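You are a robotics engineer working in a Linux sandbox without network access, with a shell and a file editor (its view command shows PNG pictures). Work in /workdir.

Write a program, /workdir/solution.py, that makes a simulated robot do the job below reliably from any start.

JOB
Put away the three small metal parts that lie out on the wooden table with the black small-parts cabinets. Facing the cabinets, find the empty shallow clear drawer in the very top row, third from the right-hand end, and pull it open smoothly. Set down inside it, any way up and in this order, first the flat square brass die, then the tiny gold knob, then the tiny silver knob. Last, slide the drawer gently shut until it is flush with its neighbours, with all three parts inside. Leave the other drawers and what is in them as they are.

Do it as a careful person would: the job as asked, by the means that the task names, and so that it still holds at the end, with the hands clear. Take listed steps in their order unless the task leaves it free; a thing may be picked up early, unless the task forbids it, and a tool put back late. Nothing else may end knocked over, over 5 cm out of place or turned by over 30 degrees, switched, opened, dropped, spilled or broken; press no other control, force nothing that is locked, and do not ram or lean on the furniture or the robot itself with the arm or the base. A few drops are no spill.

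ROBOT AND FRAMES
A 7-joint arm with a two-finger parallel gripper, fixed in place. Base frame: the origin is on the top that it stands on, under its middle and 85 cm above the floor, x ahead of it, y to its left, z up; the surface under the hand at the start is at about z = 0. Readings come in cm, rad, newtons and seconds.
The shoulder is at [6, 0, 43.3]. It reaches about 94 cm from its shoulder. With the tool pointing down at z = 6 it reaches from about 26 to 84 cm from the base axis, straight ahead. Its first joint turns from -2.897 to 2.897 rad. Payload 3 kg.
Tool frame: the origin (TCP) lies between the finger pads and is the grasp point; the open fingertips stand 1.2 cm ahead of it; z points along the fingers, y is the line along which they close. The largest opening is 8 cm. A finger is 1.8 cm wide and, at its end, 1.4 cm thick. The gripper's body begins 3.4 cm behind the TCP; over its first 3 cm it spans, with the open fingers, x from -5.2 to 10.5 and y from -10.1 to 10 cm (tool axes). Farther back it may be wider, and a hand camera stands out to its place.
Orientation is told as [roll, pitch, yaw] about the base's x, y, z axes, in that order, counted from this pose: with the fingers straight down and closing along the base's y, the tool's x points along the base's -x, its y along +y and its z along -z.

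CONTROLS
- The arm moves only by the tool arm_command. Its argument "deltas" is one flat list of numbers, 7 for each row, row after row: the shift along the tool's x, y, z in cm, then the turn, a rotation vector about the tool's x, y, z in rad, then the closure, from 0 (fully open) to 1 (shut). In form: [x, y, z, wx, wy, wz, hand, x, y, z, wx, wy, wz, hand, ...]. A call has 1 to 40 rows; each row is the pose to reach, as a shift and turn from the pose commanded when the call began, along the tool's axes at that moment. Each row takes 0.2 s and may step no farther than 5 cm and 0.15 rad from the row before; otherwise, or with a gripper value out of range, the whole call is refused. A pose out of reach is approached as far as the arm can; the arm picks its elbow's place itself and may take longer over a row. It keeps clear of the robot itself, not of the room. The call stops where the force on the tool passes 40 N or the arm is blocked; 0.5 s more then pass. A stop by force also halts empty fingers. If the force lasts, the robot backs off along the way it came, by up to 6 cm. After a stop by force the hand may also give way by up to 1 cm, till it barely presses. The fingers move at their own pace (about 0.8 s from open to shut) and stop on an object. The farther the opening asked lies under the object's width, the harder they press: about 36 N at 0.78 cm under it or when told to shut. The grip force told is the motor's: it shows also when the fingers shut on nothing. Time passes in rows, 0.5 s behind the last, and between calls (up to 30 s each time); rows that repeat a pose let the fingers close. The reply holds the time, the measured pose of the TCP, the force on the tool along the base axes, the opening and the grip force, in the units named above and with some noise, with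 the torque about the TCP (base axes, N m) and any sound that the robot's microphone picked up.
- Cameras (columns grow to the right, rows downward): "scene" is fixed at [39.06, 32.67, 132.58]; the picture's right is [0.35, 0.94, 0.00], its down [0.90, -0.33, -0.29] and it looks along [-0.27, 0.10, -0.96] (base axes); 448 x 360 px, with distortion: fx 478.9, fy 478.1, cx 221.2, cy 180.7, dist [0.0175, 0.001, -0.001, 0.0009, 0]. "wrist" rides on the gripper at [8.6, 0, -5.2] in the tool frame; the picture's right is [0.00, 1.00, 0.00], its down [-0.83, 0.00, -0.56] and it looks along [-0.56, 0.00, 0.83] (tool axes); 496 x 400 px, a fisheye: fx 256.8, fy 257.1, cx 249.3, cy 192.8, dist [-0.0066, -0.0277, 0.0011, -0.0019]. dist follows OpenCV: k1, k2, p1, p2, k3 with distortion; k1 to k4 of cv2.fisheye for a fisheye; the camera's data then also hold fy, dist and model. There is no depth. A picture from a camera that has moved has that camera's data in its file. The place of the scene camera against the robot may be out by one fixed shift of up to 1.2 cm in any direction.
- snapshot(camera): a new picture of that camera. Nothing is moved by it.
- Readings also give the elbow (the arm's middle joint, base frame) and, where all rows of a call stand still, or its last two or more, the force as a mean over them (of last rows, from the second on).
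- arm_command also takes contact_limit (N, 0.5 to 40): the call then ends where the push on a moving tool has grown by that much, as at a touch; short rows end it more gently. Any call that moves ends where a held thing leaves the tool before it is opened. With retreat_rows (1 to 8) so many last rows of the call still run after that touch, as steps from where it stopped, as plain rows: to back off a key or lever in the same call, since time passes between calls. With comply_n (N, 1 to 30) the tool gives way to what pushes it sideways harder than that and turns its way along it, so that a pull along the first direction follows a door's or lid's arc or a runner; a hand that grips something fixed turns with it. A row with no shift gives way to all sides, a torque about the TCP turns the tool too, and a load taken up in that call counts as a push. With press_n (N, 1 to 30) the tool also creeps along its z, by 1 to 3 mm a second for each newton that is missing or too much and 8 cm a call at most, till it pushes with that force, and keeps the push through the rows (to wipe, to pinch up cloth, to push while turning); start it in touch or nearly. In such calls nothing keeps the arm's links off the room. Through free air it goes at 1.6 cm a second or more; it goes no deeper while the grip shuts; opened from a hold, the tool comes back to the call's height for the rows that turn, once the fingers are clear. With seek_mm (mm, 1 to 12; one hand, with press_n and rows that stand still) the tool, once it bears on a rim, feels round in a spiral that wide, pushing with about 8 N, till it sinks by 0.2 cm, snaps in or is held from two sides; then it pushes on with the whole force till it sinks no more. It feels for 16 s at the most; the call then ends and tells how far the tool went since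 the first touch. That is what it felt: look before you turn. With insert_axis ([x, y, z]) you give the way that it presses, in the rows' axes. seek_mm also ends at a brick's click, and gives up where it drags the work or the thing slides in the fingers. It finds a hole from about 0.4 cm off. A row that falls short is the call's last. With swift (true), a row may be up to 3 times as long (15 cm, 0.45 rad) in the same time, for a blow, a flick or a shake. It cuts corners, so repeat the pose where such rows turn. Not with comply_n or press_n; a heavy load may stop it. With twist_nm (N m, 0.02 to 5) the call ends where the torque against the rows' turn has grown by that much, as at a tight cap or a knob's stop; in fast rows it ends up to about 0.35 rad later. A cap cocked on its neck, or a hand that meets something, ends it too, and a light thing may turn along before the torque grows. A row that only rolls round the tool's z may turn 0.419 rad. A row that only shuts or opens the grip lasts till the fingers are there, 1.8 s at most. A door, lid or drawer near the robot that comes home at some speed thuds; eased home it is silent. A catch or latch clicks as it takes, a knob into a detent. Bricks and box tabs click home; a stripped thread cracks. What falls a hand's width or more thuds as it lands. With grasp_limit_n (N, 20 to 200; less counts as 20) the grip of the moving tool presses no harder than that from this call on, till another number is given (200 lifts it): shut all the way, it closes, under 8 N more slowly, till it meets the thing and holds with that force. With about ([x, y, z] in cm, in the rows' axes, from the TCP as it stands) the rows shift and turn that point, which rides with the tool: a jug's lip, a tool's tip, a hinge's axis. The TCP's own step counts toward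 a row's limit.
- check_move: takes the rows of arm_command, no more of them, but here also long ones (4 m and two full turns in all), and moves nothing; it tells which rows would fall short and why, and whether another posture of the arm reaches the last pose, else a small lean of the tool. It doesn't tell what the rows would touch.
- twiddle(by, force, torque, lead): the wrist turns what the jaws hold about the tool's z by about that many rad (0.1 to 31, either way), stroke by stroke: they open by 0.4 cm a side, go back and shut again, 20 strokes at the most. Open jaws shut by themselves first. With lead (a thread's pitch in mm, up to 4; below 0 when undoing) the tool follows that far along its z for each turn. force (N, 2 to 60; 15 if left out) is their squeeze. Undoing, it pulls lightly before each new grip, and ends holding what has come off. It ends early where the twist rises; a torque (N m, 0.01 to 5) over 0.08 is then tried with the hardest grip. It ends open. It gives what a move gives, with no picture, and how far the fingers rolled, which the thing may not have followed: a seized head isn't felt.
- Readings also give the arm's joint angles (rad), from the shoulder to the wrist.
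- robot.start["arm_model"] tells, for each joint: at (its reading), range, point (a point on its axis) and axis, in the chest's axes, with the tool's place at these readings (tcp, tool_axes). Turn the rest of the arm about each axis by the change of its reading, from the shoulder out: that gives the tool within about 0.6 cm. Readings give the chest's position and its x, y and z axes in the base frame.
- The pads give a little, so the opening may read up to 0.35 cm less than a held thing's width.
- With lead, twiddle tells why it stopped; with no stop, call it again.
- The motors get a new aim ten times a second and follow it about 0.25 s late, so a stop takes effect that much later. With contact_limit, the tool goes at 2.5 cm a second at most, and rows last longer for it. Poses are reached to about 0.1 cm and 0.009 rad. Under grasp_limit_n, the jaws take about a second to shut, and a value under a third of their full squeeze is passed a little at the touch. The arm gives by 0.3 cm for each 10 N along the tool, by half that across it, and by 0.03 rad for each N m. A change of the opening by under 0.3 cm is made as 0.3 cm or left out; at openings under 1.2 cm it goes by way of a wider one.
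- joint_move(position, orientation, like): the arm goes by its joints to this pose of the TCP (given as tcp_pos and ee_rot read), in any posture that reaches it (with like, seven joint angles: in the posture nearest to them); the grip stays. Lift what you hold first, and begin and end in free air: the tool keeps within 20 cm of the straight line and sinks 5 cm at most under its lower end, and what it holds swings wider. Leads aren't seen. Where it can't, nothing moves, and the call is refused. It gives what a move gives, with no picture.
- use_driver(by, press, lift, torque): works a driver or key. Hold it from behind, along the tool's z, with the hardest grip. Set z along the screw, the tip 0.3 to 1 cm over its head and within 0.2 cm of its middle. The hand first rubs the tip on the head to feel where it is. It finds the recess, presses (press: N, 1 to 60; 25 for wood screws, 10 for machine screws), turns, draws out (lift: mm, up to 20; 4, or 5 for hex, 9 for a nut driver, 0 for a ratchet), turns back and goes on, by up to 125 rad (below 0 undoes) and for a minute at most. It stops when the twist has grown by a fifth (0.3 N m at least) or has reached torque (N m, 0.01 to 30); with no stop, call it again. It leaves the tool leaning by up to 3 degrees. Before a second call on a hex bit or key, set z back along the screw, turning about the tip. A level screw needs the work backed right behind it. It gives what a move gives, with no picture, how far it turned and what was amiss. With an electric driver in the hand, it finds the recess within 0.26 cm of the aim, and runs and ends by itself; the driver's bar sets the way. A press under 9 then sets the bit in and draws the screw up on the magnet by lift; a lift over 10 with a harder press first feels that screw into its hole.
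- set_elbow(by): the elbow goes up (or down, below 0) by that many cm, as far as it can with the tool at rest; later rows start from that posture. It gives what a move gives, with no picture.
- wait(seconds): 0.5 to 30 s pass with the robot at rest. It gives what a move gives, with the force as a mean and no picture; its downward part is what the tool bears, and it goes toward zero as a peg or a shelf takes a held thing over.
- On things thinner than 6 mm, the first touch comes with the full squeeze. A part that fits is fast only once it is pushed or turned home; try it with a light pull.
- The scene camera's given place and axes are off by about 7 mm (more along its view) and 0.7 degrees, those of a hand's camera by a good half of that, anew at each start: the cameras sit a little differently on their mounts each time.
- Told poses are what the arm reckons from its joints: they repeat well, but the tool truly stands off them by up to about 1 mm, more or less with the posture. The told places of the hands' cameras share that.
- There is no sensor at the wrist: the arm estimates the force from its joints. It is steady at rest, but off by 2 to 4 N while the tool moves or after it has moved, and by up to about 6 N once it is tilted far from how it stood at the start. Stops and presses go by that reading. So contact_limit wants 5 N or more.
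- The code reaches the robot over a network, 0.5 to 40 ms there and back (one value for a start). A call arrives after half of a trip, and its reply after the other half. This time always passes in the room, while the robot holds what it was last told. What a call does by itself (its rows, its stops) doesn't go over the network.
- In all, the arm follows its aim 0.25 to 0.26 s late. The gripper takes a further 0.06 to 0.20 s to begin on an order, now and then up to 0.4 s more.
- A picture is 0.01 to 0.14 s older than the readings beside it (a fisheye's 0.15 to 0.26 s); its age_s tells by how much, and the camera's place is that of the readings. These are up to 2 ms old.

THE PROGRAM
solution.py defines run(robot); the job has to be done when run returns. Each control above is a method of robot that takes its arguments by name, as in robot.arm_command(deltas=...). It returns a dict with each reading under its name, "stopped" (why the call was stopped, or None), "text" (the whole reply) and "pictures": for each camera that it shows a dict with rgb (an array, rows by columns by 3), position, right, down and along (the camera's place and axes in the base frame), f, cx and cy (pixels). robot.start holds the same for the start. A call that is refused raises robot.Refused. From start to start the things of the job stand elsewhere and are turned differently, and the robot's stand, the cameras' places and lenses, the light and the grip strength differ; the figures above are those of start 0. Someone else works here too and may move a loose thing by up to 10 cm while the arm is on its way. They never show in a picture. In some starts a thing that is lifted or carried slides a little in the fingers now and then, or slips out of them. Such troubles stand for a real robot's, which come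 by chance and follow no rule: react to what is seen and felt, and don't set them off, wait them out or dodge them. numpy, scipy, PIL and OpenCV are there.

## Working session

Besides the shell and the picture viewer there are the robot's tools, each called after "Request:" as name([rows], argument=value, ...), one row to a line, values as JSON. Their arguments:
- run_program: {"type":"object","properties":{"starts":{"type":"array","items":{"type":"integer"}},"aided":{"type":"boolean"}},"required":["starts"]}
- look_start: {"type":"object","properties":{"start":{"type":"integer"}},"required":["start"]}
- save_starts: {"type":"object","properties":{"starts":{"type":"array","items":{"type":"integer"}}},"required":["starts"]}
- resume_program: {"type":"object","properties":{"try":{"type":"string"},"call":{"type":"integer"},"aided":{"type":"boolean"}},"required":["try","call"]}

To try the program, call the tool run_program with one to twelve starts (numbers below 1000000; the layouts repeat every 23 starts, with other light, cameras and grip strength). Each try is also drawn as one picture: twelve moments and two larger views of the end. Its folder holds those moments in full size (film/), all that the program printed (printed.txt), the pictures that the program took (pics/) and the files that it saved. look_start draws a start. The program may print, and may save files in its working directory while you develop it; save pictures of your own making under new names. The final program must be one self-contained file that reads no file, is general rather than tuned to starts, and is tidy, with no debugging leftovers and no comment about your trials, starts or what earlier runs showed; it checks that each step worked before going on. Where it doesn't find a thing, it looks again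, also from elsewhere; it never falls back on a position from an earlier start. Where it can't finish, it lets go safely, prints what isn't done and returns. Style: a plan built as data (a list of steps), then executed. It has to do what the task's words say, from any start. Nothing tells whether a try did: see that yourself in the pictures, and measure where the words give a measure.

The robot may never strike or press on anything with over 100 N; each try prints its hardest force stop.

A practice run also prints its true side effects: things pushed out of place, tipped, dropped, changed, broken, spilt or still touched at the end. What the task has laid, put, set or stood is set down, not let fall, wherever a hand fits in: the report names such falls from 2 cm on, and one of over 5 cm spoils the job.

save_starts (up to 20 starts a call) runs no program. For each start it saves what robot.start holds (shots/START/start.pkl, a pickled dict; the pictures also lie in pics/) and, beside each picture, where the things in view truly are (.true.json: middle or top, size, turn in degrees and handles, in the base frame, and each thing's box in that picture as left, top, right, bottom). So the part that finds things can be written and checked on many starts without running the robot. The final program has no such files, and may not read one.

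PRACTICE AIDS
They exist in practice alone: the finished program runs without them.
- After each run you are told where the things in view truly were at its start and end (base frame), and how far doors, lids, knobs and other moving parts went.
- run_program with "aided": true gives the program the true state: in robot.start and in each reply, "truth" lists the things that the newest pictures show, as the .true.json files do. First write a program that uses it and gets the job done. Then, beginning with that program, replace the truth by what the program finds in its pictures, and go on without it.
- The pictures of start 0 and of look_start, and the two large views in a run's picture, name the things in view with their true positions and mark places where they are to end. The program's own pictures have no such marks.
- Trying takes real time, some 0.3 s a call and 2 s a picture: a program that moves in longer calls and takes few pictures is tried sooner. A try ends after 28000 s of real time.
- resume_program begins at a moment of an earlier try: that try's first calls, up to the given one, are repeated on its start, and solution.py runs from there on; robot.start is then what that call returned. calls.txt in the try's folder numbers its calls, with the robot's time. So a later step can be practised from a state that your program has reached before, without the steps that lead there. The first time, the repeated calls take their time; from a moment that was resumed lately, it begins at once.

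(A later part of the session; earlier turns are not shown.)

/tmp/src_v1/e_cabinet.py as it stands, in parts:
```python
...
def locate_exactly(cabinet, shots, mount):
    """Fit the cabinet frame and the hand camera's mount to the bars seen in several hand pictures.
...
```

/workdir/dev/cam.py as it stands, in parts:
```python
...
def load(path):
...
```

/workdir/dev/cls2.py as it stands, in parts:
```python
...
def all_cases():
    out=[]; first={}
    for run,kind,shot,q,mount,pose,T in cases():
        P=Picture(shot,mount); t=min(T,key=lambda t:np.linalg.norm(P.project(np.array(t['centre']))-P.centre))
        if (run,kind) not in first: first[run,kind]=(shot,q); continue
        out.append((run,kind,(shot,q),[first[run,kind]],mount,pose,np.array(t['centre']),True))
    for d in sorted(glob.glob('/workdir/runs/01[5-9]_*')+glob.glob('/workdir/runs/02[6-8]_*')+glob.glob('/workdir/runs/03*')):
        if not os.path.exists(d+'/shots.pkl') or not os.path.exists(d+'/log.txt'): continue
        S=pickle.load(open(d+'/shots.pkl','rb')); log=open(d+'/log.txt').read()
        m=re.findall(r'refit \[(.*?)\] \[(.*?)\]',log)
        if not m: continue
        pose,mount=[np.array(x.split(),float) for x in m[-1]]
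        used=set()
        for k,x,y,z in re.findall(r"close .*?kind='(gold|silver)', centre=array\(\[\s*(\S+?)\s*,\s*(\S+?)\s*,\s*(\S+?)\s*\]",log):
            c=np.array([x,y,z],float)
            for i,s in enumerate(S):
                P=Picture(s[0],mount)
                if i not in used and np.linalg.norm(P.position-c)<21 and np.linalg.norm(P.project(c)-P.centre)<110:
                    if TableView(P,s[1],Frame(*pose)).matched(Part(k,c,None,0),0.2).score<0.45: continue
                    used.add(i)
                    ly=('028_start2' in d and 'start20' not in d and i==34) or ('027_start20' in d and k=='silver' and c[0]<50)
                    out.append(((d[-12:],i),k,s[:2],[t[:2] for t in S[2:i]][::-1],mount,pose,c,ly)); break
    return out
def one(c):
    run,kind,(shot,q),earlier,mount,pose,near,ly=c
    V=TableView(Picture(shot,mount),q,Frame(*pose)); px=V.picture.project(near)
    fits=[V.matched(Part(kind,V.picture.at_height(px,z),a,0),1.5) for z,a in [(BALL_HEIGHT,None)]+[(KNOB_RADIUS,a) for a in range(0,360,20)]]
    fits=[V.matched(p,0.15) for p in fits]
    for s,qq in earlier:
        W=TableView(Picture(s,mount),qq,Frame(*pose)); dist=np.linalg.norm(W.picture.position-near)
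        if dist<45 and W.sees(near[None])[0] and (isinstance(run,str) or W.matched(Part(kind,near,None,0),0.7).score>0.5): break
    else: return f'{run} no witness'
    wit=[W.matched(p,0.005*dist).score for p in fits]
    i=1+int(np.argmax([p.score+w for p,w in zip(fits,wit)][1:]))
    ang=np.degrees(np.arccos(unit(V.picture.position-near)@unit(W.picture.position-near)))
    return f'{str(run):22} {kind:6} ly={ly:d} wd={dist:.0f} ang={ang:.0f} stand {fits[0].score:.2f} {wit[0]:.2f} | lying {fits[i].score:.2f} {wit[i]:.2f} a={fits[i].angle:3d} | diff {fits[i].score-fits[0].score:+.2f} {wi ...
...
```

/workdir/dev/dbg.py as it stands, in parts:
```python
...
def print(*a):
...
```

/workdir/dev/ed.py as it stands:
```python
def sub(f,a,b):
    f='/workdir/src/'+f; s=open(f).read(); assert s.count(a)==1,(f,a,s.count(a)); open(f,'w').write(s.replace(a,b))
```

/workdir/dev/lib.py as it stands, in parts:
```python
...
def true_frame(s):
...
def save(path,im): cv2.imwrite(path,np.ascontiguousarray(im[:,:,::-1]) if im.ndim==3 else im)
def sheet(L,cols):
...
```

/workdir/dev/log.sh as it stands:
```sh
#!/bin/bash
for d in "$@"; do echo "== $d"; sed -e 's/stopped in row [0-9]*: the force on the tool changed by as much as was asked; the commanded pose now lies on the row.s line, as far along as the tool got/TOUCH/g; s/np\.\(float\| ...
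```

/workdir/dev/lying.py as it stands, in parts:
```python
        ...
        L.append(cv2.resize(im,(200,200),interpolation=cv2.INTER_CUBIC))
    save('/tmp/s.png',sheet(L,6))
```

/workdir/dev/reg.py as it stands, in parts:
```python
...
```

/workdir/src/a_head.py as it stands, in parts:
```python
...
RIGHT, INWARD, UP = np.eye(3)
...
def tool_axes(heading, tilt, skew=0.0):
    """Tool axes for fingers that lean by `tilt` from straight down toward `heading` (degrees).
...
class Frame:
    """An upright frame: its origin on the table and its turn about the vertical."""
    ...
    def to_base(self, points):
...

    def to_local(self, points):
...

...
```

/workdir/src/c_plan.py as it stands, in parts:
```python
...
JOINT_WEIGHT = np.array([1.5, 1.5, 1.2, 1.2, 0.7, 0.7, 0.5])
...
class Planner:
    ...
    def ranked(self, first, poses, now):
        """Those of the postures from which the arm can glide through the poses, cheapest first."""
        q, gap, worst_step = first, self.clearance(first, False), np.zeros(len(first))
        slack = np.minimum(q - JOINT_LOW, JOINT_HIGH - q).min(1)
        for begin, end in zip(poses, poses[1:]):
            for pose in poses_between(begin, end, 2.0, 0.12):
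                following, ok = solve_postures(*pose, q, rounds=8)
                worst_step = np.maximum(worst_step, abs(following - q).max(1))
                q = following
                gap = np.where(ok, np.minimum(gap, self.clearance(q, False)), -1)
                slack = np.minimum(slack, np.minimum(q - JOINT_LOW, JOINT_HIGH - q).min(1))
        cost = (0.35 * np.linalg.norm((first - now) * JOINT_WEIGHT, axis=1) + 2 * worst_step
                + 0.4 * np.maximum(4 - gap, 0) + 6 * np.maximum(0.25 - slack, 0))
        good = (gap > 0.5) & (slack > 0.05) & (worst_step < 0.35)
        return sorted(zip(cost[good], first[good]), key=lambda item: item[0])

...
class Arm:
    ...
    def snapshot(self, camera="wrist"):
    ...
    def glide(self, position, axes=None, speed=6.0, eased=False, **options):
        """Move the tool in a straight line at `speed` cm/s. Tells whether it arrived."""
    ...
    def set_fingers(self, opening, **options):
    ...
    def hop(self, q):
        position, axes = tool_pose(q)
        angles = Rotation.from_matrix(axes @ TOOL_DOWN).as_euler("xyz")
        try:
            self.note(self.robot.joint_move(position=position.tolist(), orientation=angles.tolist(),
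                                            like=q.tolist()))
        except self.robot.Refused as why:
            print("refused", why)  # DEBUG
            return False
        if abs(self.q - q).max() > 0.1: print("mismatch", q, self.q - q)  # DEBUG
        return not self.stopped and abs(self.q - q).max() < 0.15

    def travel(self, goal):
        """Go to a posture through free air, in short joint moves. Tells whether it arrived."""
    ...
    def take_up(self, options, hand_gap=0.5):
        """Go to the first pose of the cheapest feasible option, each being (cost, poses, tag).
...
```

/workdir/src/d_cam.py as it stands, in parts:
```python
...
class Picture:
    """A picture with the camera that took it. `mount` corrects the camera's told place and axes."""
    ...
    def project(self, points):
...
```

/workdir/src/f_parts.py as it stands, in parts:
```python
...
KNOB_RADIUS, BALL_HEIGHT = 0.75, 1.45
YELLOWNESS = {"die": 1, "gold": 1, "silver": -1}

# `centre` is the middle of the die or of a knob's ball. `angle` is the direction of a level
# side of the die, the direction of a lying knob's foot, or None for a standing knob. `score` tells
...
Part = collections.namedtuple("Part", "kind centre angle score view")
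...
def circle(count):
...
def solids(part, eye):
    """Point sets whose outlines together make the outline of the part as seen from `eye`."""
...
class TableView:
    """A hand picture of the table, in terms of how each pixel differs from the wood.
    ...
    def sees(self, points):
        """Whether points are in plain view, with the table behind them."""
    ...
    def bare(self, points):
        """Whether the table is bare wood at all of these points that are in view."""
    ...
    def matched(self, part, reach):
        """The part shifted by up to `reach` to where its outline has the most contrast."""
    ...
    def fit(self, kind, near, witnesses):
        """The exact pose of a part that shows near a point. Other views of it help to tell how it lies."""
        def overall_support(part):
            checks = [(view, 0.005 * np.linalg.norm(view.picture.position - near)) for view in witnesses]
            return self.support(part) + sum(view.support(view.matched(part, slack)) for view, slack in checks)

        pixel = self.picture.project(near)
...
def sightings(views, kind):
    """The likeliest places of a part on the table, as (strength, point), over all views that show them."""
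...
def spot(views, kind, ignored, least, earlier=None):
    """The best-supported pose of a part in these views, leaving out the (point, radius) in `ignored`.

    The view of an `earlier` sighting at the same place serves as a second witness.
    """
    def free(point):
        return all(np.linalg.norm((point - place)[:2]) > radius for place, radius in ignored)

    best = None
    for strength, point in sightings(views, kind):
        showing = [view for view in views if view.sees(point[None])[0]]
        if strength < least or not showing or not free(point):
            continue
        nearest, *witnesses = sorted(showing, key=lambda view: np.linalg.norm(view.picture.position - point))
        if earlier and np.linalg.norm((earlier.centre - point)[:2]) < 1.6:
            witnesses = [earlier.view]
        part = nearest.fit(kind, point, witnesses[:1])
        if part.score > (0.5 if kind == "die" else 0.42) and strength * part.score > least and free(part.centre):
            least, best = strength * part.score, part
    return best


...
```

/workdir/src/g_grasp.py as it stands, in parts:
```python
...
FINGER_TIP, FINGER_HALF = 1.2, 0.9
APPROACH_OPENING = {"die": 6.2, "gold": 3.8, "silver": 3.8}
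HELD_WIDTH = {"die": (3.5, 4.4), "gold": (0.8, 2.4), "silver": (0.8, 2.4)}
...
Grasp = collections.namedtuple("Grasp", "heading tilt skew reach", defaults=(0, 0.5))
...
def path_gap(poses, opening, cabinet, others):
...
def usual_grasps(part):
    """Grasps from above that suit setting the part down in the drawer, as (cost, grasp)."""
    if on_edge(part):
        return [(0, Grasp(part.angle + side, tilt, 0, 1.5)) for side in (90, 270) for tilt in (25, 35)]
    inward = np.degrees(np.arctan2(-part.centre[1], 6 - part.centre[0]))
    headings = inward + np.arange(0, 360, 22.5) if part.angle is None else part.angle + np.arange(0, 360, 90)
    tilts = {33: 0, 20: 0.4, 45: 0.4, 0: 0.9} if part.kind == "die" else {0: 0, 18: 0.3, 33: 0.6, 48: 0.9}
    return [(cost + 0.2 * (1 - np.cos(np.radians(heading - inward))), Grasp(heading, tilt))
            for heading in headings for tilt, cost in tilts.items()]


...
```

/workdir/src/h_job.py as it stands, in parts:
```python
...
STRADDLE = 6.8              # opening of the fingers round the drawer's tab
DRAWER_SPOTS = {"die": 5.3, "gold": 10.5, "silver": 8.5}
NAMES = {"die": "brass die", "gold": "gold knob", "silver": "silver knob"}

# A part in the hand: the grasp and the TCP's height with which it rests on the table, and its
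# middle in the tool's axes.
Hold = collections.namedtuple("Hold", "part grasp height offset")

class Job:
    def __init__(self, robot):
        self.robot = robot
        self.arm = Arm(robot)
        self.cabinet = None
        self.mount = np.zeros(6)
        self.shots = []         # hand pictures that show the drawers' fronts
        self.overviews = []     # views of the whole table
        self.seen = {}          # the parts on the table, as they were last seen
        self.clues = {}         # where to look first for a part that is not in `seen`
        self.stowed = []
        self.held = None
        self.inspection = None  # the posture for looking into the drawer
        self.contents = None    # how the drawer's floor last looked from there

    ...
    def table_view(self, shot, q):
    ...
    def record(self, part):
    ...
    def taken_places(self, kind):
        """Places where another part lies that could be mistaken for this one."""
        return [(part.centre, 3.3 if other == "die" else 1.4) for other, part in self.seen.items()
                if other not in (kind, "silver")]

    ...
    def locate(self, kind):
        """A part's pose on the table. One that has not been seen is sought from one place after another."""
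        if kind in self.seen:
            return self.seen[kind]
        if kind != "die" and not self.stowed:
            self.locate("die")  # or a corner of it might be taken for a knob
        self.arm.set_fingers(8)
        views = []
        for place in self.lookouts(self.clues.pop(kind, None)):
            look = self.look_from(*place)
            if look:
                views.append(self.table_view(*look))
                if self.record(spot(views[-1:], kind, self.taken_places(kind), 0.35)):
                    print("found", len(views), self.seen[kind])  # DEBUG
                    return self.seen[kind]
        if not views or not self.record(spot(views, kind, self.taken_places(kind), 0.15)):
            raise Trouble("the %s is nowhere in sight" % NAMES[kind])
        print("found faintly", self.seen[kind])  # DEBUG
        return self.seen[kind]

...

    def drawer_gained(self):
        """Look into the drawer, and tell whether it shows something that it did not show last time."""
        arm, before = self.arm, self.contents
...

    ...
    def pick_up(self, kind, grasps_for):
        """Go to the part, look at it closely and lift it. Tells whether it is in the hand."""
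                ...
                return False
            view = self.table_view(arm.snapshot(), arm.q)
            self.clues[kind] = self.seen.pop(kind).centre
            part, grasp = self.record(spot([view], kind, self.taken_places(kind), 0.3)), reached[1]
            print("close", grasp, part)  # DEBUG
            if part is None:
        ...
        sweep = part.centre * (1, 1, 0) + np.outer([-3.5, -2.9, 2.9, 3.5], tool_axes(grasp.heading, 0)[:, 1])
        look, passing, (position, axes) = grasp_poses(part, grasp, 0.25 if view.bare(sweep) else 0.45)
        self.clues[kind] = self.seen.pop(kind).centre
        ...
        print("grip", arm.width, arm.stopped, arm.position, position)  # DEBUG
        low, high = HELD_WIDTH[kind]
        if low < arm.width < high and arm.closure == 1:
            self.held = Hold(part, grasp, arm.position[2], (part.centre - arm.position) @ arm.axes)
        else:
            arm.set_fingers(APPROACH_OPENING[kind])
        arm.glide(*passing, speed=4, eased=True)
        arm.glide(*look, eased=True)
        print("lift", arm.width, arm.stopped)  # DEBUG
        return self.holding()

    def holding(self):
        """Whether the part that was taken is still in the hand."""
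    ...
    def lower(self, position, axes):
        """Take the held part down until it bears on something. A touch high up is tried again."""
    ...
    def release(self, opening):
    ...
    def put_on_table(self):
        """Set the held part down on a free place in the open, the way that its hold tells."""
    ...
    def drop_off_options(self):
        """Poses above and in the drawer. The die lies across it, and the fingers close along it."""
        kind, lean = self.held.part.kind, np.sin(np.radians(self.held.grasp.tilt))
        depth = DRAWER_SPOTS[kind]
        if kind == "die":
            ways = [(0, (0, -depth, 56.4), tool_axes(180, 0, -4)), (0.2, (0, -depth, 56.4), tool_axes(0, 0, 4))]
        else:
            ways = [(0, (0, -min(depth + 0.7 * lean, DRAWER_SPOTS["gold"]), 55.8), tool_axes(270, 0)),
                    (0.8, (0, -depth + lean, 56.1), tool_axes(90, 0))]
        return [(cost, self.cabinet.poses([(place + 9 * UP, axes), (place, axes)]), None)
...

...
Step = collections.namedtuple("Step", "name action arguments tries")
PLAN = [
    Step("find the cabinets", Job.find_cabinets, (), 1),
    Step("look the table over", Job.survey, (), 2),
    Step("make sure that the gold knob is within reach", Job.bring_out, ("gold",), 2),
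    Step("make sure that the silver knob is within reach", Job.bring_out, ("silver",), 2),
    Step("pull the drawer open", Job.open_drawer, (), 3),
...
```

```bash
cd /workdir && cat > dev/fp.py <<'EOF'
import sys,re; sys.path.insert(0,'/workdir/dev')
from lib import *
from multiprocessing import Pool
def one(d):
    S=pickle.load(open(d+'/shots.pkl','rb')); log=open(d+'/log.txt').read()
    m=re.findall(r'refit \[(.*?)\] \[(.*?)\]',log)
    if not m: return []
    pose,mount=[np.array(x.split(),float) for x in m[-1]]
    at={k:[] for k in NAMES}
    for k,x,y in re.findall(r"kind='(\w+)', centre=array\(\[\s*(\S+?)\s*,\s*(\S+?)\s*,",log): at[k].append((float(x),float(y)))
    out=[]
    for i,s in enumerate(S):
        if i<2 or s[0]['position'][2]>50: continue
        V=TableView(Picture(s[0],mount),s[1],Frame(*pose))
        for k in NAMES:
            for st,p in sightings([V],k):
                near=lambda kk,r: any(np.linalg.norm(p[:2]-c)<r for c in at[kk])
                if st<0.15 or not V.sees(p[None])[0]: continue
                true=near(k,1.5 if k!='die' else 2.5)
                if not true and k!='die' and (near('die',3.5) or (k=='silver' and near('gold',1.5))): continue
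                f=V.fit(k,p,[])
                out.append((k,true,round(float(st),2),round(float(f.score),2),d[-11:],i,np.round(Frame(*pose).to_local(p)[:2]).tolist(),round(np.linalg.norm(V.picture.position-p))))
    return out
if __name__=='__main__':
    D=[d for a in sys.argv[1:] for d in sorted(glob.glob(f'/workdir/runs/{a}*')) if os.path.exists(d+'/shots.pkl') and os.path.exists(d+'/log.txt')]
    with Pool(4) as p: R=sum(p.map(one,D),[])
    pickle.dump(R,open('/tmp/fp.pkl','wb'))
    for k in NAMES:
        print(k,'false'); [print('  ',r[2:]) for r in sorted([r for r in R if r[0]==k and not r[1]],key=lambda r:-r[2]*r[3])[:10]]
        T=sorted([r for r in R if r[0]==k and r[1]],key=lambda r:r[2]*r[3]); print(k,'true',len(T), np.percentile([r[2]*r[3] for r in T],[5,10,25,50])); [print('  ',r[2:]) for r in T[:12]]
EOF
time python3 dev/fp.py 015 026 027 028 029
```

```text
die false
   (1.11, 0.77, '/029_start3', 7, [-4.0, -35.0], 22)
   (0.83, 0.82, '026_start20', 8, [-1.0, -31.0], 19)
   (1.12, 0.59, '/015_start0', 5, [-24.0, -42.0], 20)
   (1.18, 0.51, '027_start20', 6, [-15.0, -38.0], 29)
   (0.67, 0.87, '/028_start2', 19, [-2.0, -20.0], 18)
   (0.74, 0.78, '027_start20', 8, [6.0, -28.0], 19)
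   (0.73, 0.78, '/029_start3', 7, [-2.0, -33.0], 23)
   (0.68, 0.82, '/029_start9', 6, [-15.0, -26.0], 23)
   (0.91, 0.61, '015_start12', 3, [-18.0, -39.0], 46)
   (0.71, 0.77, '028_start66', 8, [2.0, -35.0], 20)
die true 522 [0.24 0.33 0.52 0.71]
   (0.16, 0.21, '/028_start2', 29, [0.0, -20.0], 23)
   (0.24, 0.38, '026_start20', 35, [10.0, -19.0], 17)
   (0.19, 0.57, '015_start18', 10, [22.0, -39.0], 28)
   (0.16, 0.78, '026_start20', 33, [5.0, -22.0], 35)
   (0.16, 0.78, '026_start20', 37, [5.0, -22.0], 35)
   (0.2, 0.63, '026_start20', 32, [10.0, -19.0], 37)
   (0.26, 0.5, '026_start20', 43, [10.0, -19.0], 37)
   (0.26, 0.51, '026_start20', 19, [10.0, -19.0], 37)
   (0.33, 0.44, '026_start20', 51, [10.0, -19.0], 16)
   (0.19, 0.78, '026_start20', 57, [9.0, -22.0], 15)
   (0.22, 0.69, '/026_start6', 6, [-8.0, -37.0], 22)
   (0.36, 0.46, '/029_start1', 5, [-0.0, -36.0], 15)
gold false
   (0.88, 0.77, '/029_start3', 12, [-5.0, -37.0], 47)
   (0.95, 0.56, '015_start18', 10, [11.0, -19.0], 16)
   (0.89, 0.53, '/028_start2', 8, [-14.0, -38.0], 35)
   (1.04, 0.43, '027_start20', 15, [-15.0, -8.0], 26)
   (0.54, 0.81, '028_start66', 10, [-15.0, -25.0], 31)
   (0.74, 0.59, '/029_start3', 6, [-13.0, -22.0], 35)
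   (0.91, 0.47, '027_start20', 6, [-15.0, -39.0], 28)
   (0.72, 0.59, '/028_start2', 10, [-14.0, -38.0], 37)
   (0.83, 0.51, '/028_start5', 6, [-36.0, -34.0], 26)
   (1.05, 0.4, '026_start20', 55, [-15.0, -15.0], 28)
gold true 175 [0.35 0.4  0.56 0.83]
   (0.27, 0.65, '026_start20', 41, [-20.0, -23.0], 49)
   (0.3, 0.71, '026_start20', 30, [-20.0, -23.0], 49)
   (0.33, 0.67, '026_start20', 50, [-20.0, -23.0], 49)
   (0.34, 0.69, '026_start20', 17, [-20.0, -23.0], 49)
   (0.54, 0.48, '026_start20', 17, [10.0, -22.0], 36)
   (0.46, 0.63, '/026_start7', 5, [-19.0, -40.0], 45)
   (0.4, 0.78, '028_start66', 4, [-21.0, -22.0], 51)
   (0.64, 0.51, '026_start20', 41, [9.0, -22.0], 36)
   (0.44, 0.79, '028_start66', 6, [-21.0, -22.0], 51)
   (0.53, 0.66, '/026_start7', 3, [-19.0, -40.0], 44)
   (0.48, 0.74, '026_start20', 6, [-21.0, -23.0], 50)
   (0.69, 0.52, '026_start20', 30, [9.0, -22.0], 36)
silver false
   (1.14, 0.76, '028_start19', 12, [1.0, -39.0], 17)
   (1.26, 0.66, '027_start20', 5, [-20.0, -24.0], 28)
   (1.22, 0.64, '028_start66', 7, [-22.0, -21.0], 30)
   (1.17, 0.64, '028_start66', 7, [-20.0, -24.0], 29)
   (0.83, 0.87, '/028_start2', 29, [-12.0, -23.0], 19)
   (0.65, 0.85, '/026_start7', 6, [-12.0, -28.0], 42)
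   (0.92, 0.6, '026_start20', 16, [-20.0, -23.0], 27)
   (0.81, 0.66, '026_start20', 23, [-20.0, -24.0], 49)
   (0.73, 0.71, '/027_start2', 9, [-22.0, -22.0], 31)
   (0.66, 0.78, '/028_start2', 12, [-19.0, -22.0], 33)
silver true 148 [0.39 0.44 0.51 0.66]
   (0.54, 0.37, '/029_start3', 9, [20.0, -29.0], 37)
   (0.54, 0.44, '027_start20', 25, [-23.0, -22.0], 52)
   (0.62, 0.46, '/029_start3', 13, [20.0, -30.0], 35)
   (0.65, 0.44, '/029_start3', 8, [20.0, -29.0], 27)
   (0.57, 0.54, '/015_start0', 2, [8.0, -33.0], 40)
   (0.74, 0.43, '/029_start3', 10, [20.0, -29.0], 29)
   (0.57, 0.61, '/029_start3', 2, [-14.0, -23.0], 46)
   (0.54, 0.71, '/015_start9', 2, [-26.0, -36.0], 57)
   (0.63, 0.62, '/028_start5', 2, [3.0, -30.0], 40)
   (0.56, 0.71, '/029_start9', 2, [-25.0, -36.0], 57)
   (0.74, 0.56, '/028_start5', 3, [3.0, -30.0], 36)
   (0.66, 0.63, '/029_start3', 6, [-14.0, -23.0], 36)
real	2m23.115s
user	4m37.657s
sys	0m1.394s
```

```bash
cd /workdir && cat > /tmp/v.py <<'EOF'
import sys,re; sys.path.insert(0,'/workdir/dev')
from lib import *
R=pickle.load(open('/tmp/fp.pkl','rb')); L=[]
for k in NAMES:
    for r in sorted([r for r in R if r[0]==k and not r[1]],key=lambda r:-r[2]*r[3])[:16]:
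        d='/workdir/runs/'+r[4].lstrip('/'); S=pickle.load(open(d+'/shots.pkl','rb')); log=open(d+'/log.txt').read()
        pose,mount=[np.array(x.split(),float) for x in re.findall(r'refit \[(.*?)\] \[(.*?)\]',log)[-1]]
        P=Picture(S[r[5]][0],mount); u,v=P.project(Frame(*pose).to_base(r[6]+[1.2])).astype(int); w=50
        im=cv2.resize(cv2.copyMakeBorder(P.rgb,100,100,100,100,0)[v+100-w:v+100+w,u+100-w:u+100+w],(160,160),interpolation=cv2.INTER_CUBIC)
        cv2.circle(im,(80,80),14,(0,255,0),1); cv2.putText(im,f'{k} {r[2]} {r[3]}',(2,12),0,0.42,(255,255,0),1); cv2.putText(im,f'{r[4]} {r[5]}',(2,155),0,0.4,(255,255,0),1)
        L.append(im)
save('/tmp/s.png',sheet(L,8))
EOF
python3 /tmp/v.py
```

```text
(no output)
```

View /tmp/s.png

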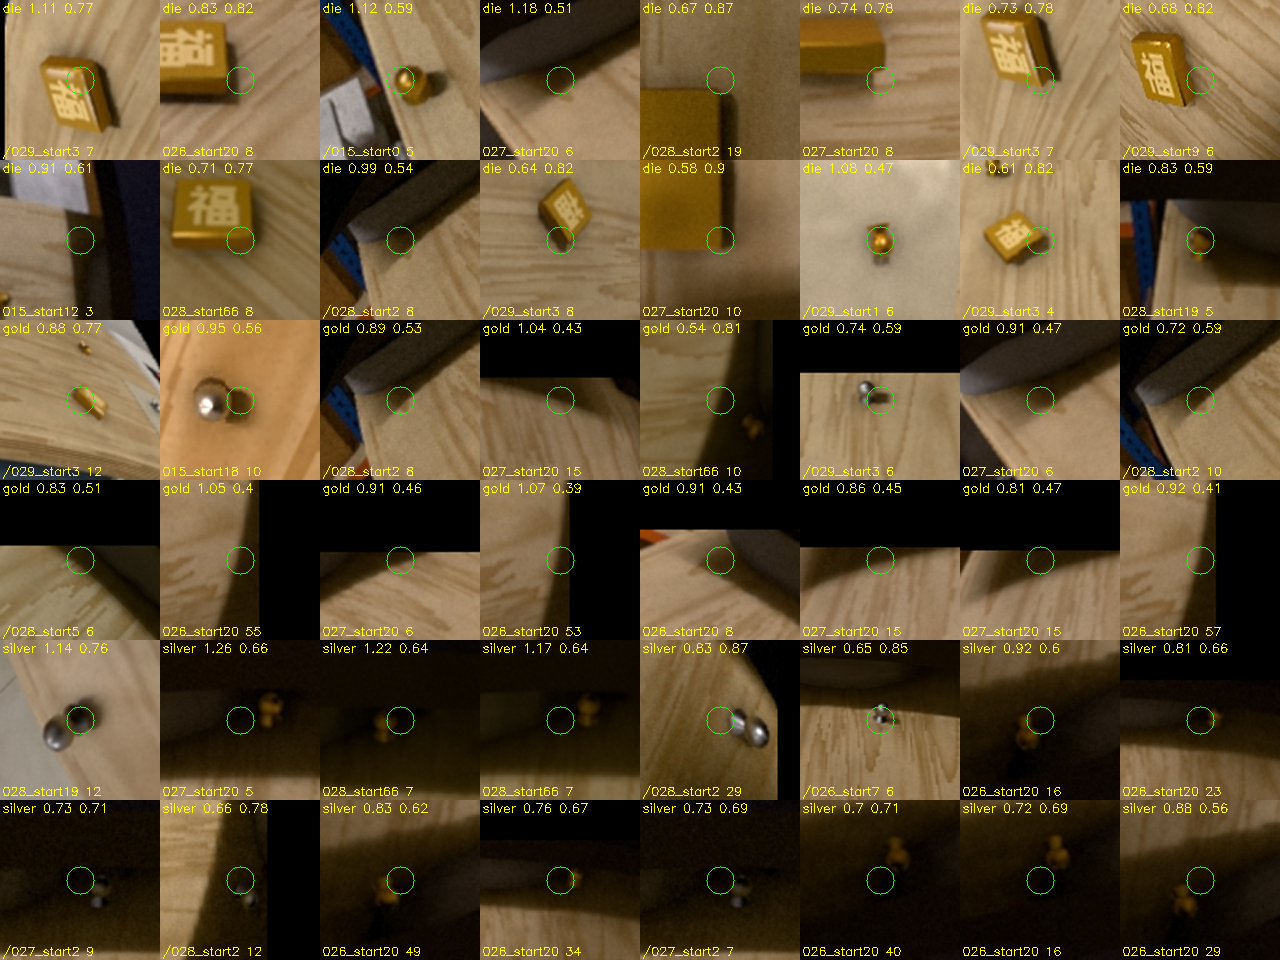

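```bash
cd /workdir && python3 - <<'EOF'
import pickle
R=pickle.load(open('/tmp/fp.pkl','rb'))
F=[r for r in R if r[0]=='silver' and not r[1] and r[2]>0.4 and r[3]>0.3 and not (-24<r[6][0]<-18 and -26<r[6][1]<-19)]
for r in sorted(F,key=lambda r:-r[2]): print(r[2:])
EOF
```

```text
(1.14, 0.76, '028_start19', 12, [1.0, -39.0], 17)
(0.87, 0.36, '/029_start9', 6, [-38.0, -30.0], 26)
(0.83, 0.87, '/028_start2', 29, [-12.0, -23.0], 19)
(0.82, 0.5, '/027_start2', 7, [-22.0, -18.0], 31)
(0.78, 0.35, '015_start12', 8, [-18.0, -33.0], 19)
(0.78, 0.53, '/027_start2', 6, [-22.0, -18.0], 31)
(0.76, 0.33, '/026_start7', 7, [-19.0, -37.0], 19)
(0.76, 0.55, '/027_start2', 8, [-22.0, -18.0], 31)
(0.76, 0.52, '/027_start2', 10, [-22.0, -18.0], 31)
(0.75, 0.51, '/027_start2', 9, [-22.0, -18.0], 31)
(0.73, 0.36, '028_start19', 6, [-18.0, -36.0], 20)
(0.72, 0.69, '026_start20', 16, [-25.0, -21.0], 31)
(0.71, 0.63, '/027_start2', 13, [-22.0, -18.0], 31)
(0.7, 0.71, '026_start20', 40, [-25.0, -21.0], 31)
(0.69, 0.56, '/027_start2', 11, [-22.0, -18.0], 31)
(0.68, 0.34, '/026_start7', 8, [-18.0, -35.0], 32)
(0.68, 0.35, '/029_start9', 4, [-37.0, -30.0], 28)
(0.67, 0.61, '026_start20', 29, [-25.0, -21.0], 31)
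(0.67, 0.38, '/028_start2', 6, [-18.0, -28.0], 23)
(0.66, 0.33, '015_start12', 8, [-19.0, -27.0], 20)
(0.65, 0.85, '/026_start7', 6, [-12.0, -28.0], 42)
(0.64, 0.43, '/026_start7', 19, [-18.0, -35.0], 20)
(0.63, 0.4, '/026_start7', 7, [-18.0, -32.0], 21)
(0.62, 0.67, '026_start20', 16, [-21.0, -2.0], 31)
(0.62, 0.44, '/029_start1', 2, [-24.0, -21.0], 51)
(0.61, 0.58, '/027_start2', 12, [-22.0, -18.0], 31)
(0.61, 0.34, '028_start19', 6, [-18.0, -31.0], 22)
(0.6, 0.67, '026_start20', 40, [-21.0, -2.0], 31)
(0.6, 0.42, '/026_start7', 7, [-20.0, -26.0], 25)
(0.6, 0.49, '/028_start2', 13, [0.0, -26.0], 27)
(0.6, 0.37, '/029_start3', 12, [-51.0, -38.0], 36)
(0.58, 0.5, '015_start18', 2, [14.0, -36.0], 41)
(0.58, 0.81, '/015_start9', 5, [-24.0, -35.0], 25)
(0.57, 0.52, '/028_start2', 22, [0.0, -26.0], 27)
(0.56, 0.47, '015_start12', 8, [-19.0, -37.0], 20)
(0.56, 0.41, '015_start18', 3, [-23.0, -5.0], 52)
(0.56, 0.65, '026_start20', 29, [-20.0, -2.0], 30)
(0.56, 0.81, '/026_start7', 4, [-12.0, -28.0], 42)
(0.56, 0.69, '/026_start7', 4, [-21.0, -41.0], 49)
(0.56, 0.56, '/028_start2', 18, [1.0, -26.0], 27)
(0.55, 0.7, '/026_start7', 6, [-21.0, -41.0], 50)
(0.55, 0.34, '/026_start7', 10, [-19.0, -26.0], 22)
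(0.55, 0.49, '/028_start2', 20, [0.0, -26.0], 27)
(0.54, 0.33, '/026_start7', 7, [-18.0, -35.0], 19)
(0.54, 0.39, '/028_start2', 17, [-16.0, -38.0], 29)
(0.54, 0.44, '/029_start3', 11, [-28.0, -35.0], 31)
(0.53, 0.41, '015_start18', 3, [-26.0, -5.0], 53)
(0.53, 0.51, '028_start66', 10, [-18.0, -25.0], 34)
(0.52, 0.46, '027_start20', 11, [-15.0, -24.0], 23)
(0.51, 0.33, '/015_start1', 2, [-25.0, -21.0], 52)
(0.51, 0.47, '/015_start1', 2, [14.0, -36.0], 42)
(0.51, 0.4, '015_start18', 3, [-29.0, -5.0], 55)
(0.51, 0.47, '027_start20', 19, [-18.0, -29.0], 33)
(0.51, 0.35, '/029_start9', 4, [-36.0, -33.0], 27)
(0.51, 0.39, '/029_start9', 4, [-37.0, -36.0], 27)
(0.5, 0.62, '027_start20', 21, [-25.0, -1.0], 40)
(0.5, 0.66, '028_start19', 5, [-20.0, -41.0], 31)
(0.5, 0.34, '/028_start2', 6, [-18.0, -35.0], 22)
(0.5, 0.34, '/028_start2', 19, [-16.0, -38.0], 29)
(0.5, 0.6, '/029_start3', 5, [-12.0, -37.0], 15)
(0.5, 0.42, '/029_start3', 12, [-32.0, -41.0], 31)
(0.49, 0.47, '015_start12', 10, [-16.0, -40.0], 27)
(0.49, 0.37, '028_start19', 2, [-18.0, -35.0], 51)
(0.49, 0.34, '/028_start2', 26, [-18.0, -28.0], 36)
(0.49, 0.46, '/029_start1', 2, [15.0, -36.0], 42)
(0.48, 0.54, '/015_start0', 8, [-16.0, -35.0], 20)
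(0.48, 0.32, '015_start12', 4, [-24.0, -22.0], 54)
(0.48, 0.49, '015_start18', 2, [6.0, -26.0], 38)
(0.48, 0.61, '015_start18', 8, [17.0, -41.0], 24)
(0.47, 0.33, '015_start18', 2, [-25.0, -8.0], 53)
(0.47, 0.55, '015_start18', 3, [-20.0, -5.0], 50)
(0.47, 0.41, '026_start20', 19, [14.0, -36.0], 41)
(0.47, 0.48, '027_start20', 10, [-18.0, -38.0], 30)
(0.47, 0.46, '027_start20', 10, [-15.0, -24.0], 23)
(0.47, 0.33, '028_start19', 10, [-19.0, -26.0], 25)
(0.46, 0.8, '015_start18', 8, [10.0, -22.0], 20)
(0.46, 0.4, '/026_start6', 10, [-19.0, -37.0], 21)
(0.46, 0.51, '/026_start7', 10, [-20.0, -39.0], 26)
(0.46, 0.51, '/027_start2', 14, [-22.0, -18.0], 31)
(0.46, 0.46, '027_start20', 21, [-18.0, -29.0], 33)
(0.46, 0.55, '/028_start2', 27, [-16.0, -38.0], 30)
(0.45, 0.33, '026_start20', 36, [-17.0, -30.0], 36)
(0.45, 0.48, '/026_start6', 6, [-20.0, -38.0], 25)
(0.45, 0.68, '027_start20', 21, [-21.0, -1.0], 37)
(0.45, 0.48, '/028_start2', 24, [0.0, -26.0], 27)
(0.45, 0.46, '028_start66', 12, [-12.0, -21.0], 23)
(0.44, 0.37, '015_start18', 2, [15.0, -33.0], 40)
(0.44, 0.38, '026_start20', 32, [14.0, -36.0], 41)
(0.44, 0.65, '026_start20', 39, [-24.0, -21.0], 39)
(0.44, 0.67, '026_start20', 49, [-21.0, -2.0], 31)
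(0.44, 0.35, '/028_start2', 21, [-16.0, -38.0], 29)
(0.44, 0.47, '/029_start3', 13, [-28.0, -37.0], 54)
(0.43, 0.42, '026_start20', 8, [2.0, -32.0], 17)
(0.43, 0.42, '/026_start7', 2, [14.0, -36.0], 40)
(0.43, 0.57, '027_start20', 19, [-25.0, -1.0], 40)
(0.43, 0.44, '/028_start2', 37, [-22.0, -13.0], 55)
(0.42, 0.89, '/026_start6', 4, [-16.0, -23.0], 47)
(0.42, 0.39, '027_start20', 9, [-18.0, -29.0], 32)
(0.42, 0.6, '028_start19', 4, [-21.0, -41.0], 51)
(0.42, 0.37, '028_start19', 6, [-16.0, -40.0], 18)
(0.42, 0.37, '/028_start2', 32, [-16.0, -38.0], 25)
(0.42, 0.33, '/028_start5', 7, [-38.0, -32.0], 34)
(0.42, 0.42, '/029_start3', 12, [-30.0, -39.0], 33)
(0.41, 0.48, '015_start12', 6, [-7.0, -30.0], 25)
(0.41, 0.59, '026_start20', 8, [-26.0, -21.0], 38)
(0.41, 0.35, '026_start20', 46, [-19.0, -27.0], 43)
(0.41, 0.38, '/028_start5', 7, [-36.0, -23.0], 34)
```

```bash
cd /workdir && python3 - <<'EOF'
import sys
sys.path.insert(0,'dev')
from ed import sub
sub('f_parts.py','''    The view of an `earlier` sighting at the same place serves as a second witness.
''','''    An `earlier` sighting counts in favour of its place, and its view serves as a second witness.
''')
sub('f_parts.py','''        if earlier and np.linalg.norm((earlier.centre - point)[:2]) < 1.6:
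            witnesses = [earlier.view]
        part = nearest.fit(kind, point, witnesses[:1])
        if part.score > (0.5 if kind == "die" else 0.42) and strength * part.score > least and free(part.centre):
            least, best = strength * part.score, part
''','''        known = earlier is not None and np.linalg.norm((earlier.centre - point)[:2]) < 1.6
        part = nearest.fit(kind, point, [earlier.view] if known else witnesses[:1])
        quality = strength * part.score * (1.5 if known else 1)
        if part.score > LEAST_SCORE[kind] and quality > least and free(part.centre):
            least, best = quality, part
''')
sub('f_parts.py','''        if strength < least or not showing or not free(point):''','''        if 1.5 * strength < least or not showing or not free(point):''')
sub('f_parts.py','''YELLOWNESS = {"die": 1, "gold": 1, "silver": -1}
''','''YELLOWNESS = {"die": 1, "gold": 1, "silver": -1}
LEAST_SCORE = {"die": 0.5, "gold": 0.5, "silver": 0.35}
''')
# job
sub('h_job.py','''# A part in the hand: the grasp and the TCP's height with which it rests on the table, and its
# middle in the tool's axes.
Hold = collections.namedtuple("Hold", "part grasp height offset")''','''# A part in the hand: the grasp and the TCP's height with which it rests on the table, its middle in
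# the tool's axes, and from where to where it reaches along the tool's x.
Hold = collections.namedtuple("Hold", "part grasp height offset span")''')
sub('h_job.py','''        self.stowed = []
''','''        self.mirages = []       # places where a part seemed to lie but none was
        self.stowed = []
''')
sub('h_job.py','''        return [(part.centre, 3.3 if other == "die" else 1.4) for other, part in self.seen.items()
                if other not in (kind, "silver")]''','''        return [(part.centre, 3.3 if other == "die" else 2.6 if kind == "die" else 1.4)
                for other, part in self.seen.items() if other not in (kind, "silver")]''')
sub('h_job.py','''                if self.record(spot(views[-1:], kind, self.taken_places(kind), 0.35)):''','''                if self.record(spot(views[-1:], kind, self.taken_places(kind) + self.mirages, 0.35)):''')
sub('h_job.py','''    def drawer_gained(self):''','''    def look_closely(self, expected):
        """See how a part lies just before it is taken, and whether another has come to lie beside it."""
        view = self.table_view(self.arm.snapshot(), self.arm.q)
        self.clues[expected.kind] = self.seen.pop(expected.kind).centre
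        others = list(self.seen.values())
        part = self.record(spot([view], expected.kind, self.taken_places(expected.kind), 0.3, expected))
        if part is None:
            self.mirages.append((expected.centre, 1.2))
            return None
        for other in others:
            other = spot([view], other.kind, self.taken_places(other.kind), 0.45, other)
            if other and np.linalg.norm(other.centre - part.centre) < 10:
                print("beside", other)  # DEBUG
                self.record(other)
        return part

    def drawer_gained(self):''')
sub('h_job.py','''            view = self.table_view(arm.snapshot(), arm.q)
            self.clues[kind] = self.seen.pop(kind).centre
            part, grasp = self.record(spot([view], kind, self.taken_places(kind), 0.3)), reached[1]
''','''            part, grasp = self.look_closely(expected), reached[1]
''')
sub('h_job.py','''0.25 if view.bare(sweep) else 0.45)''','''0.25 if part.view.bare(sweep) else 0.45)''')
sub('h_job.py','''        low, high = HELD_WIDTH[kind]
        if low < arm.width < high and arm.closure == 1:
            self.held = Hold(part, grasp, arm.position[2], (part.centre - arm.position) @ arm.axes)
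        else:
            arm.set_fingers(APPROACH_OPENING[kind])
        arm.glide(*passing, speed=4, eased=True)
        arm.glide(*look, eased=True)
        print("lift", arm.width, arm.stopped)  # DEBUG
        return self.holding()
''','''        (low, high), width = HELD_WIDTH[kind], arm.width
        if low < width < high and arm.closure == 1:
            across = (np.vstack(solids(part, arm.position)) - arm.position) @ arm.axes[:, 0]
            self.held = Hold(part, grasp, arm.position[2], (part.centre - arm.position) @ arm.axes,
                             np.array([across.min(), across.max()]))
        else:
            self.mirages += [(part.centre, 1.2)] * (width < 0.4)
            arm.set_fingers(APPROACH_OPENING[kind])
        arm.glide(*passing, speed=4, eased=True)
        arm.glide(*look, eased=True)
        print("lift", arm.width, arm.stopped)  # DEBUG
        if self.holding() and arm.width < width - 0.08:  # it is working its way out of the fingers
            self.put_on_table()
        return self.holding()
''')
sub('h_job.py','''        kind, lean = self.held.part.kind, np.sin(np.radians(self.held.grasp.tilt))
        depth = DRAWER_SPOTS[kind]
''','''        kind, span = self.held.part.kind, self.held.span
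        depth = DRAWER_SPOTS[kind]
''')
sub('h_job.py','''            ways = [(0, (0, -min(depth + 0.7 * lean, DRAWER_SPOTS["gold"]), 55.8), tool_axes(270, 0)),
                    (0.8, (0, -depth + lean, 56.1), tool_axes(90, 0))]''','''            ways = [(cost, (0, -min(depth - out.mean(), FREE_DEPTH - max(*out, FINGER_HALF)), height),
                     tool_axes(heading, 0))
                    for cost, heading, height, out in ((0, 270, 55.8, span), (0.8, 90, 56.1, -span))]''')
sub('h_job.py','''DRAWER_SPOTS = {"die": 5.3, "gold": 10.5, "silver": 8.5}
''','''FREE_DEPTH = 11.4           # how far out from the cabinet things pass behind the open drawer's front
DRAWER_SPOTS = {"die": 5.3, "gold": 10.5, "silver": 8.5}
''')
sub('c_plan.py','''        cost = (0.35 * np.linalg.norm((first - now) * JOINT_WEIGHT, axis=1) + 2 * worst_step
                + 0.4''','''        swivel = abs(np.sin(first[:, 1]) * np.sin(first[:, 2]))  # the arm does not keep to an elbow far aside
        cost = (0.35 * np.linalg.norm((first - now) * JOINT_WEIGHT, axis=1) + 2 * worst_step
                + 4 * np.maximum(swivel - 0.4, 0) + 0.4''')
sub('c_plan.py','''        if abs(self.q - q).max() > 0.1: print("mismatch", q, self.q - q)  # DEBUG
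''','''        if abs(self.q - q).max() > 0.1: print("mismatch", q, self.q - q)  # DEBUG
        open("hops.txt", "a").write(" ".join(str(round(v, 3)) for v in (*q, *self.q)) + "\\n")  # DEBUG
''')
sub('g_grasp.py','''    return [(cost + 0.2 * (1 - np.cos(np.radians(heading - inward))), Grasp(heading, tilt))''','''    return [(cost + 0.2 * (1 - np.cos(np.radians(heading - inward))), Grasp(heading, tilt))''')
EOF
sed -i 's/Part(k,c,None,0)/Part(k,c,None,0,None)/; s/Part(kind,near,None,0)/Part(kind,near,None,0,None)/; s/,a,0),1.5)/,a,0,V),1.5)/' dev/cls2.py
cat > dev/e9.py <<'EOF'
_pick = Job.pick_up
def tip_over(job, kind, cloth, rng):
    arm = job.arm
    job.locate(kind)
    if not job.pick_up(kind, usual_grasps): return
    t = job.held.grasp.tilt
    place = job.cabinet.to_base((20, -30, 0) if cloth else (rng.uniform(0, 10), rng.uniform(-22, -16), 0))
    opts = [(rng.random(), [(place + z * UP, tool_axes(h, t + 55 if t < 10 else t - 55)) for z in (9, 2.3)], None) for h in range(0, 360, 30)]
    opts = [o for o in opts if path_gap(o[1], 4, job.cabinet, job.seen.values()) > 0.5]
    got = arm.take_up(opts)
    if not got:
        job.put_on_table(); return
    job.lower(*got[0][1]); job.release(3.8); arm.glide(*got[0][0]); arm.set_fingers(8)
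    job.clues[kind] = place
def tip_both(job):
    rng = np.random.default_rng(int(abs(job.arm.q.sum()) * 1000))
    c = rng.random() < 0.6
    tip_over(job, "gold", not c, rng); job.locate("gold")
    tip_over(job, "silver", c, rng)
PLAN.insert(2, Step("tip", tip_both, (), 1))
EOF
dev/x.sh dev/e9.py && python3 dev/reg.py 015 026 028
```

```text
015_start0 | die err 0.53 z 0.60 sc 0.86 | gold err 0.55 z 1.45 sc 0.80 | silver err 0.59 z 1.45 sc 0.60
015_start1 | die err 0.25 z 0.60 sc 0.78 | gold err 0.18 z 1.45 sc 0.86 | silver err 0.13 z 1.45 sc 0.71
015_start12 | die err 0.25 z 0.60 sc 0.83 | gold err 0.24 z 1.45 sc 0.81 | silver err 0.10 z 1.45 sc 0.67
015_start18 | die err 0.17 z 0.60 sc 0.86 | gold err 0.14 z 1.45 sc 0.79 | silver err 0.07 z 1.45 sc 0.77
015_start9 | die err 0.38 z 0.60 sc 0.90 | gold err 0.36 z 1.45 sc 0.88 | silver err 0.42 z 1.45 sc 0.72
026_start20 | die err 0.22 z 0.60 sc 0.77 | gold err 0.27 z 0.75 sc 0.78 | silver err 0.28 z 1.45 sc 0.63
026_start6 | die err 0.19 z 0.60 sc 0.85 | gold err 0.10 z 1.45 sc 0.78 | silver err 0.47 z 1.45 sc 0.81
026_start7 | die err 0.07 z 0.60 sc 0.84 | gold err 0.11 z 1.45 sc 0.66 | silver err 0.21 z 1.45 sc 0.73
028_start19 | die err 0.07 z 0.60 sc 0.80 | gold err 0.09 z 1.45 sc 0.72 | silver err 0.04 z 1.45 sc 0.71
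028_start2 | die err 0.20 z 0.60 sc 0.85 | gold err 0.27 z 1.45 sc 0.80 | silver err 0.54 z 0.75 sc 0.57
028_start5 | die err 0.27 z 0.60 sc 0.87 | gold err 0.15 z 1.45 sc 0.93 | silver err 1.17 z 0.75 sc 0.49
028_start66 | die err 0.14 z 0.60 sc 0.72 | gold none | silver err 0.24 z 1.45 sc 0.58
```

```bash
cd /workdir && python3 - <<'EOF'
import sys
sys.path.insert(0,'dev')
from ed import sub
sub('f_parts.py','''        nearest, *witnesses = sorted(showing, key=lambda view: np.linalg.norm(view.picture.position - point))
''','')
sub('f_parts.py','''        part = nearest.fit(kind, point, [earlier.view] if known else witnesses[:1])
''','''        witnesses = showing[:3] + [earlier.view] * known if earlier else showing[:3]
        part = max((view.fit(kind, point, witnesses) for view in showing), key=lambda part: part.score)
''')
sub('f_parts.py','''        witnesses = showing[:3] + [earlier.view] * known if earlier else showing[:3]
''','''        witnesses = [earlier.view] if known else showing[:3]
''')
sub('f_parts.py','''            checks = [(view, 0.005 * np.linalg.norm(view.picture.position - near)) for view in witnesses]
''','''            checks = [(view, 0.005 * np.linalg.norm(view.picture.position - near))
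                      for view in witnesses if view is not self]
''')
EOF
time python3 dev/reg.py 015 026 028; dev/log.sh 028_start66 | head -5
```

```text
015_start0 | die err 0.40 z 0.60 sc 0.87 | gold err 0.55 z 1.45 sc 0.80 | silver err 0.59 z 1.45 sc 0.60
015_start1 | die err 0.21 z 0.60 sc 0.81 | gold err 0.18 z 1.45 sc 0.86 | silver err 0.22 z 1.45 sc 0.79
015_start12 | die err 0.22 z 0.60 sc 0.86 | gold err 0.24 z 1.45 sc 0.81 | silver err 0.10 z 1.45 sc 0.81
015_start18 | die err 0.17 z 0.60 sc 0.86 | gold err 0.19 z 1.45 sc 0.79 | silver err 0.07 z 1.45 sc 0.77
015_start9 | die err 0.38 z 0.60 sc 0.90 | gold err 0.36 z 1.45 sc 0.88 | silver err 0.42 z 1.45 sc 0.72
026_start20 | die err 0.14 z 0.60 sc 0.83 | gold err 0.27 z 0.75 sc 0.78 | silver err 0.28 z 1.45 sc 0.63
026_start6 | die err 0.19 z 0.60 sc 0.85 | gold err 0.23 z 1.45 sc 0.83 | silver err 0.39 z 1.45 sc 0.90
026_start7 | die err 0.21 z 0.60 sc 0.87 | gold err 0.24 z 1.45 sc 0.70 | silver err 0.15 z 1.45 sc 0.82
028_start19 | die err 0.09 z 0.60 sc 0.82 | gold err 0.09 z 1.45 sc 0.72 | silver err 0.04 z 1.45 sc 0.71
028_start2 | die err 0.20 z 0.60 sc 0.85 | gold err 0.19 z 1.45 sc 0.89 | silver err 0.42 z 1.45 sc 0.77
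028_start5 | die err 0.40 z 0.60 sc 0.89 | gold err 0.15 z 1.45 sc 0.93 | silver err 1.39 z 0.75 sc 0.53
028_start66 | die err 0.16 z 0.60 sc 0.80 | gold none | silver err 0.24 z 1.45 sc 0.58
== 028_start66
refit [30.27 32.05  6.28] [-0.12  0.11 -0.19 -0.    0.    0.  ] 84
seen {'die': 'die', ([29.57, -2.19,  0.6 ]), angle=(45), score=(0.80)), 'silver': 'silver', ([54.19, 11.71,  1.45]), angle=None, score=(0.58))}
found 2 'gold', ([8.6 , 9.73, 1.45]), angle=None, score=(0.79))
found 1 'gold', ([8.7 , 9.78, 1.45]), angle=None, score=(0.82))
real	0m21.141s
user	0m40.480s
sys	0m0.547s
```

```bash
cd /workdir && cat > /tmp/t.py <<'EOF'
import sys,time; sys.path.insert(0,'/workdir/dev')
from lib import *
TableView.__repr__=lambda s:''
run='028_start5'
S=pickle.load(open(f'/workdir/runs/{run}/shots.pkl','rb')); s=5
F,m,n=locate_exactly(true_frame(s),[x[0] for x in S[:5]],np.zeros(6))
V=[TableView(Picture(x[0],m),x[1],F) for x in S[2:5]]
L=[]
for st,p in sightings(V,'silver')[:1]:
    print(st,p)
    for v in V:
        print(v.sees(p[None]), v.fit('silver',p,V)[1:4], v.fit('silver',p,[])[1:4])
        b=v.matched(v.matched(Part('silver',p,None,0,v),1.5),0.15); print('  stand',b[1:4],[round(float(w.matched(b,0.2).score),2) for w in V])
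        u,w=v.picture.project(p).astype(int); r=25
        L.append(cv2.resize(cv2.copyMakeBorder(v.picture.rgb,100,100,100,100,0)[w+100-r:w+100+r,u+100-r:u+100+r],(250,250),interpolation=cv2.INTER_CUBIC))
save('/tmp/s.png',sheet(L,3))
EOF
python3 /tmp/t.py;  dev/log.sh 028_start5 | head -3 | cut -c150-
```

```text
0.7735383049163387 [53.56  2.75  1.45]
[ True] (array([53.5 ,  3.98,  0.75]), np.int64(257), np.float32(0.53178585)) (array([53.4 ,  2.89,  1.45]), None, np.float32(0.62041956))
  stand (array([53.4 ,  2.89,  1.45]), None, np.float32(0.62085515)) [0.62, 0.51, 0.01]
[ True] (array([53.6 ,  3.76,  0.75]), np.int64(254), np.float32(0.48533717)) (array([53.3 ,  2.43,  1.45]), None, np.float32(0.55990547))
  stand (array([53.31,  2.44,  1.45]), None, np.float32(0.55942553)) [0.59, 0.56, 0.01]
[False] (array([54.3 ,  4.16,  0.75]), np.int64(266), np.float32(0.016266517)) (array([54.29,  0.61,  0.75]), np.int64(-3), np.float32(0.022609971))
  stand (array([54.27,  2.88,  1.45]), None, np.float32(0.017811263)) [0.31, 0.25, 0.02]


 'silver', ([53.44,  2.92,  1.45]), angle=None, score=(0.61))}
```

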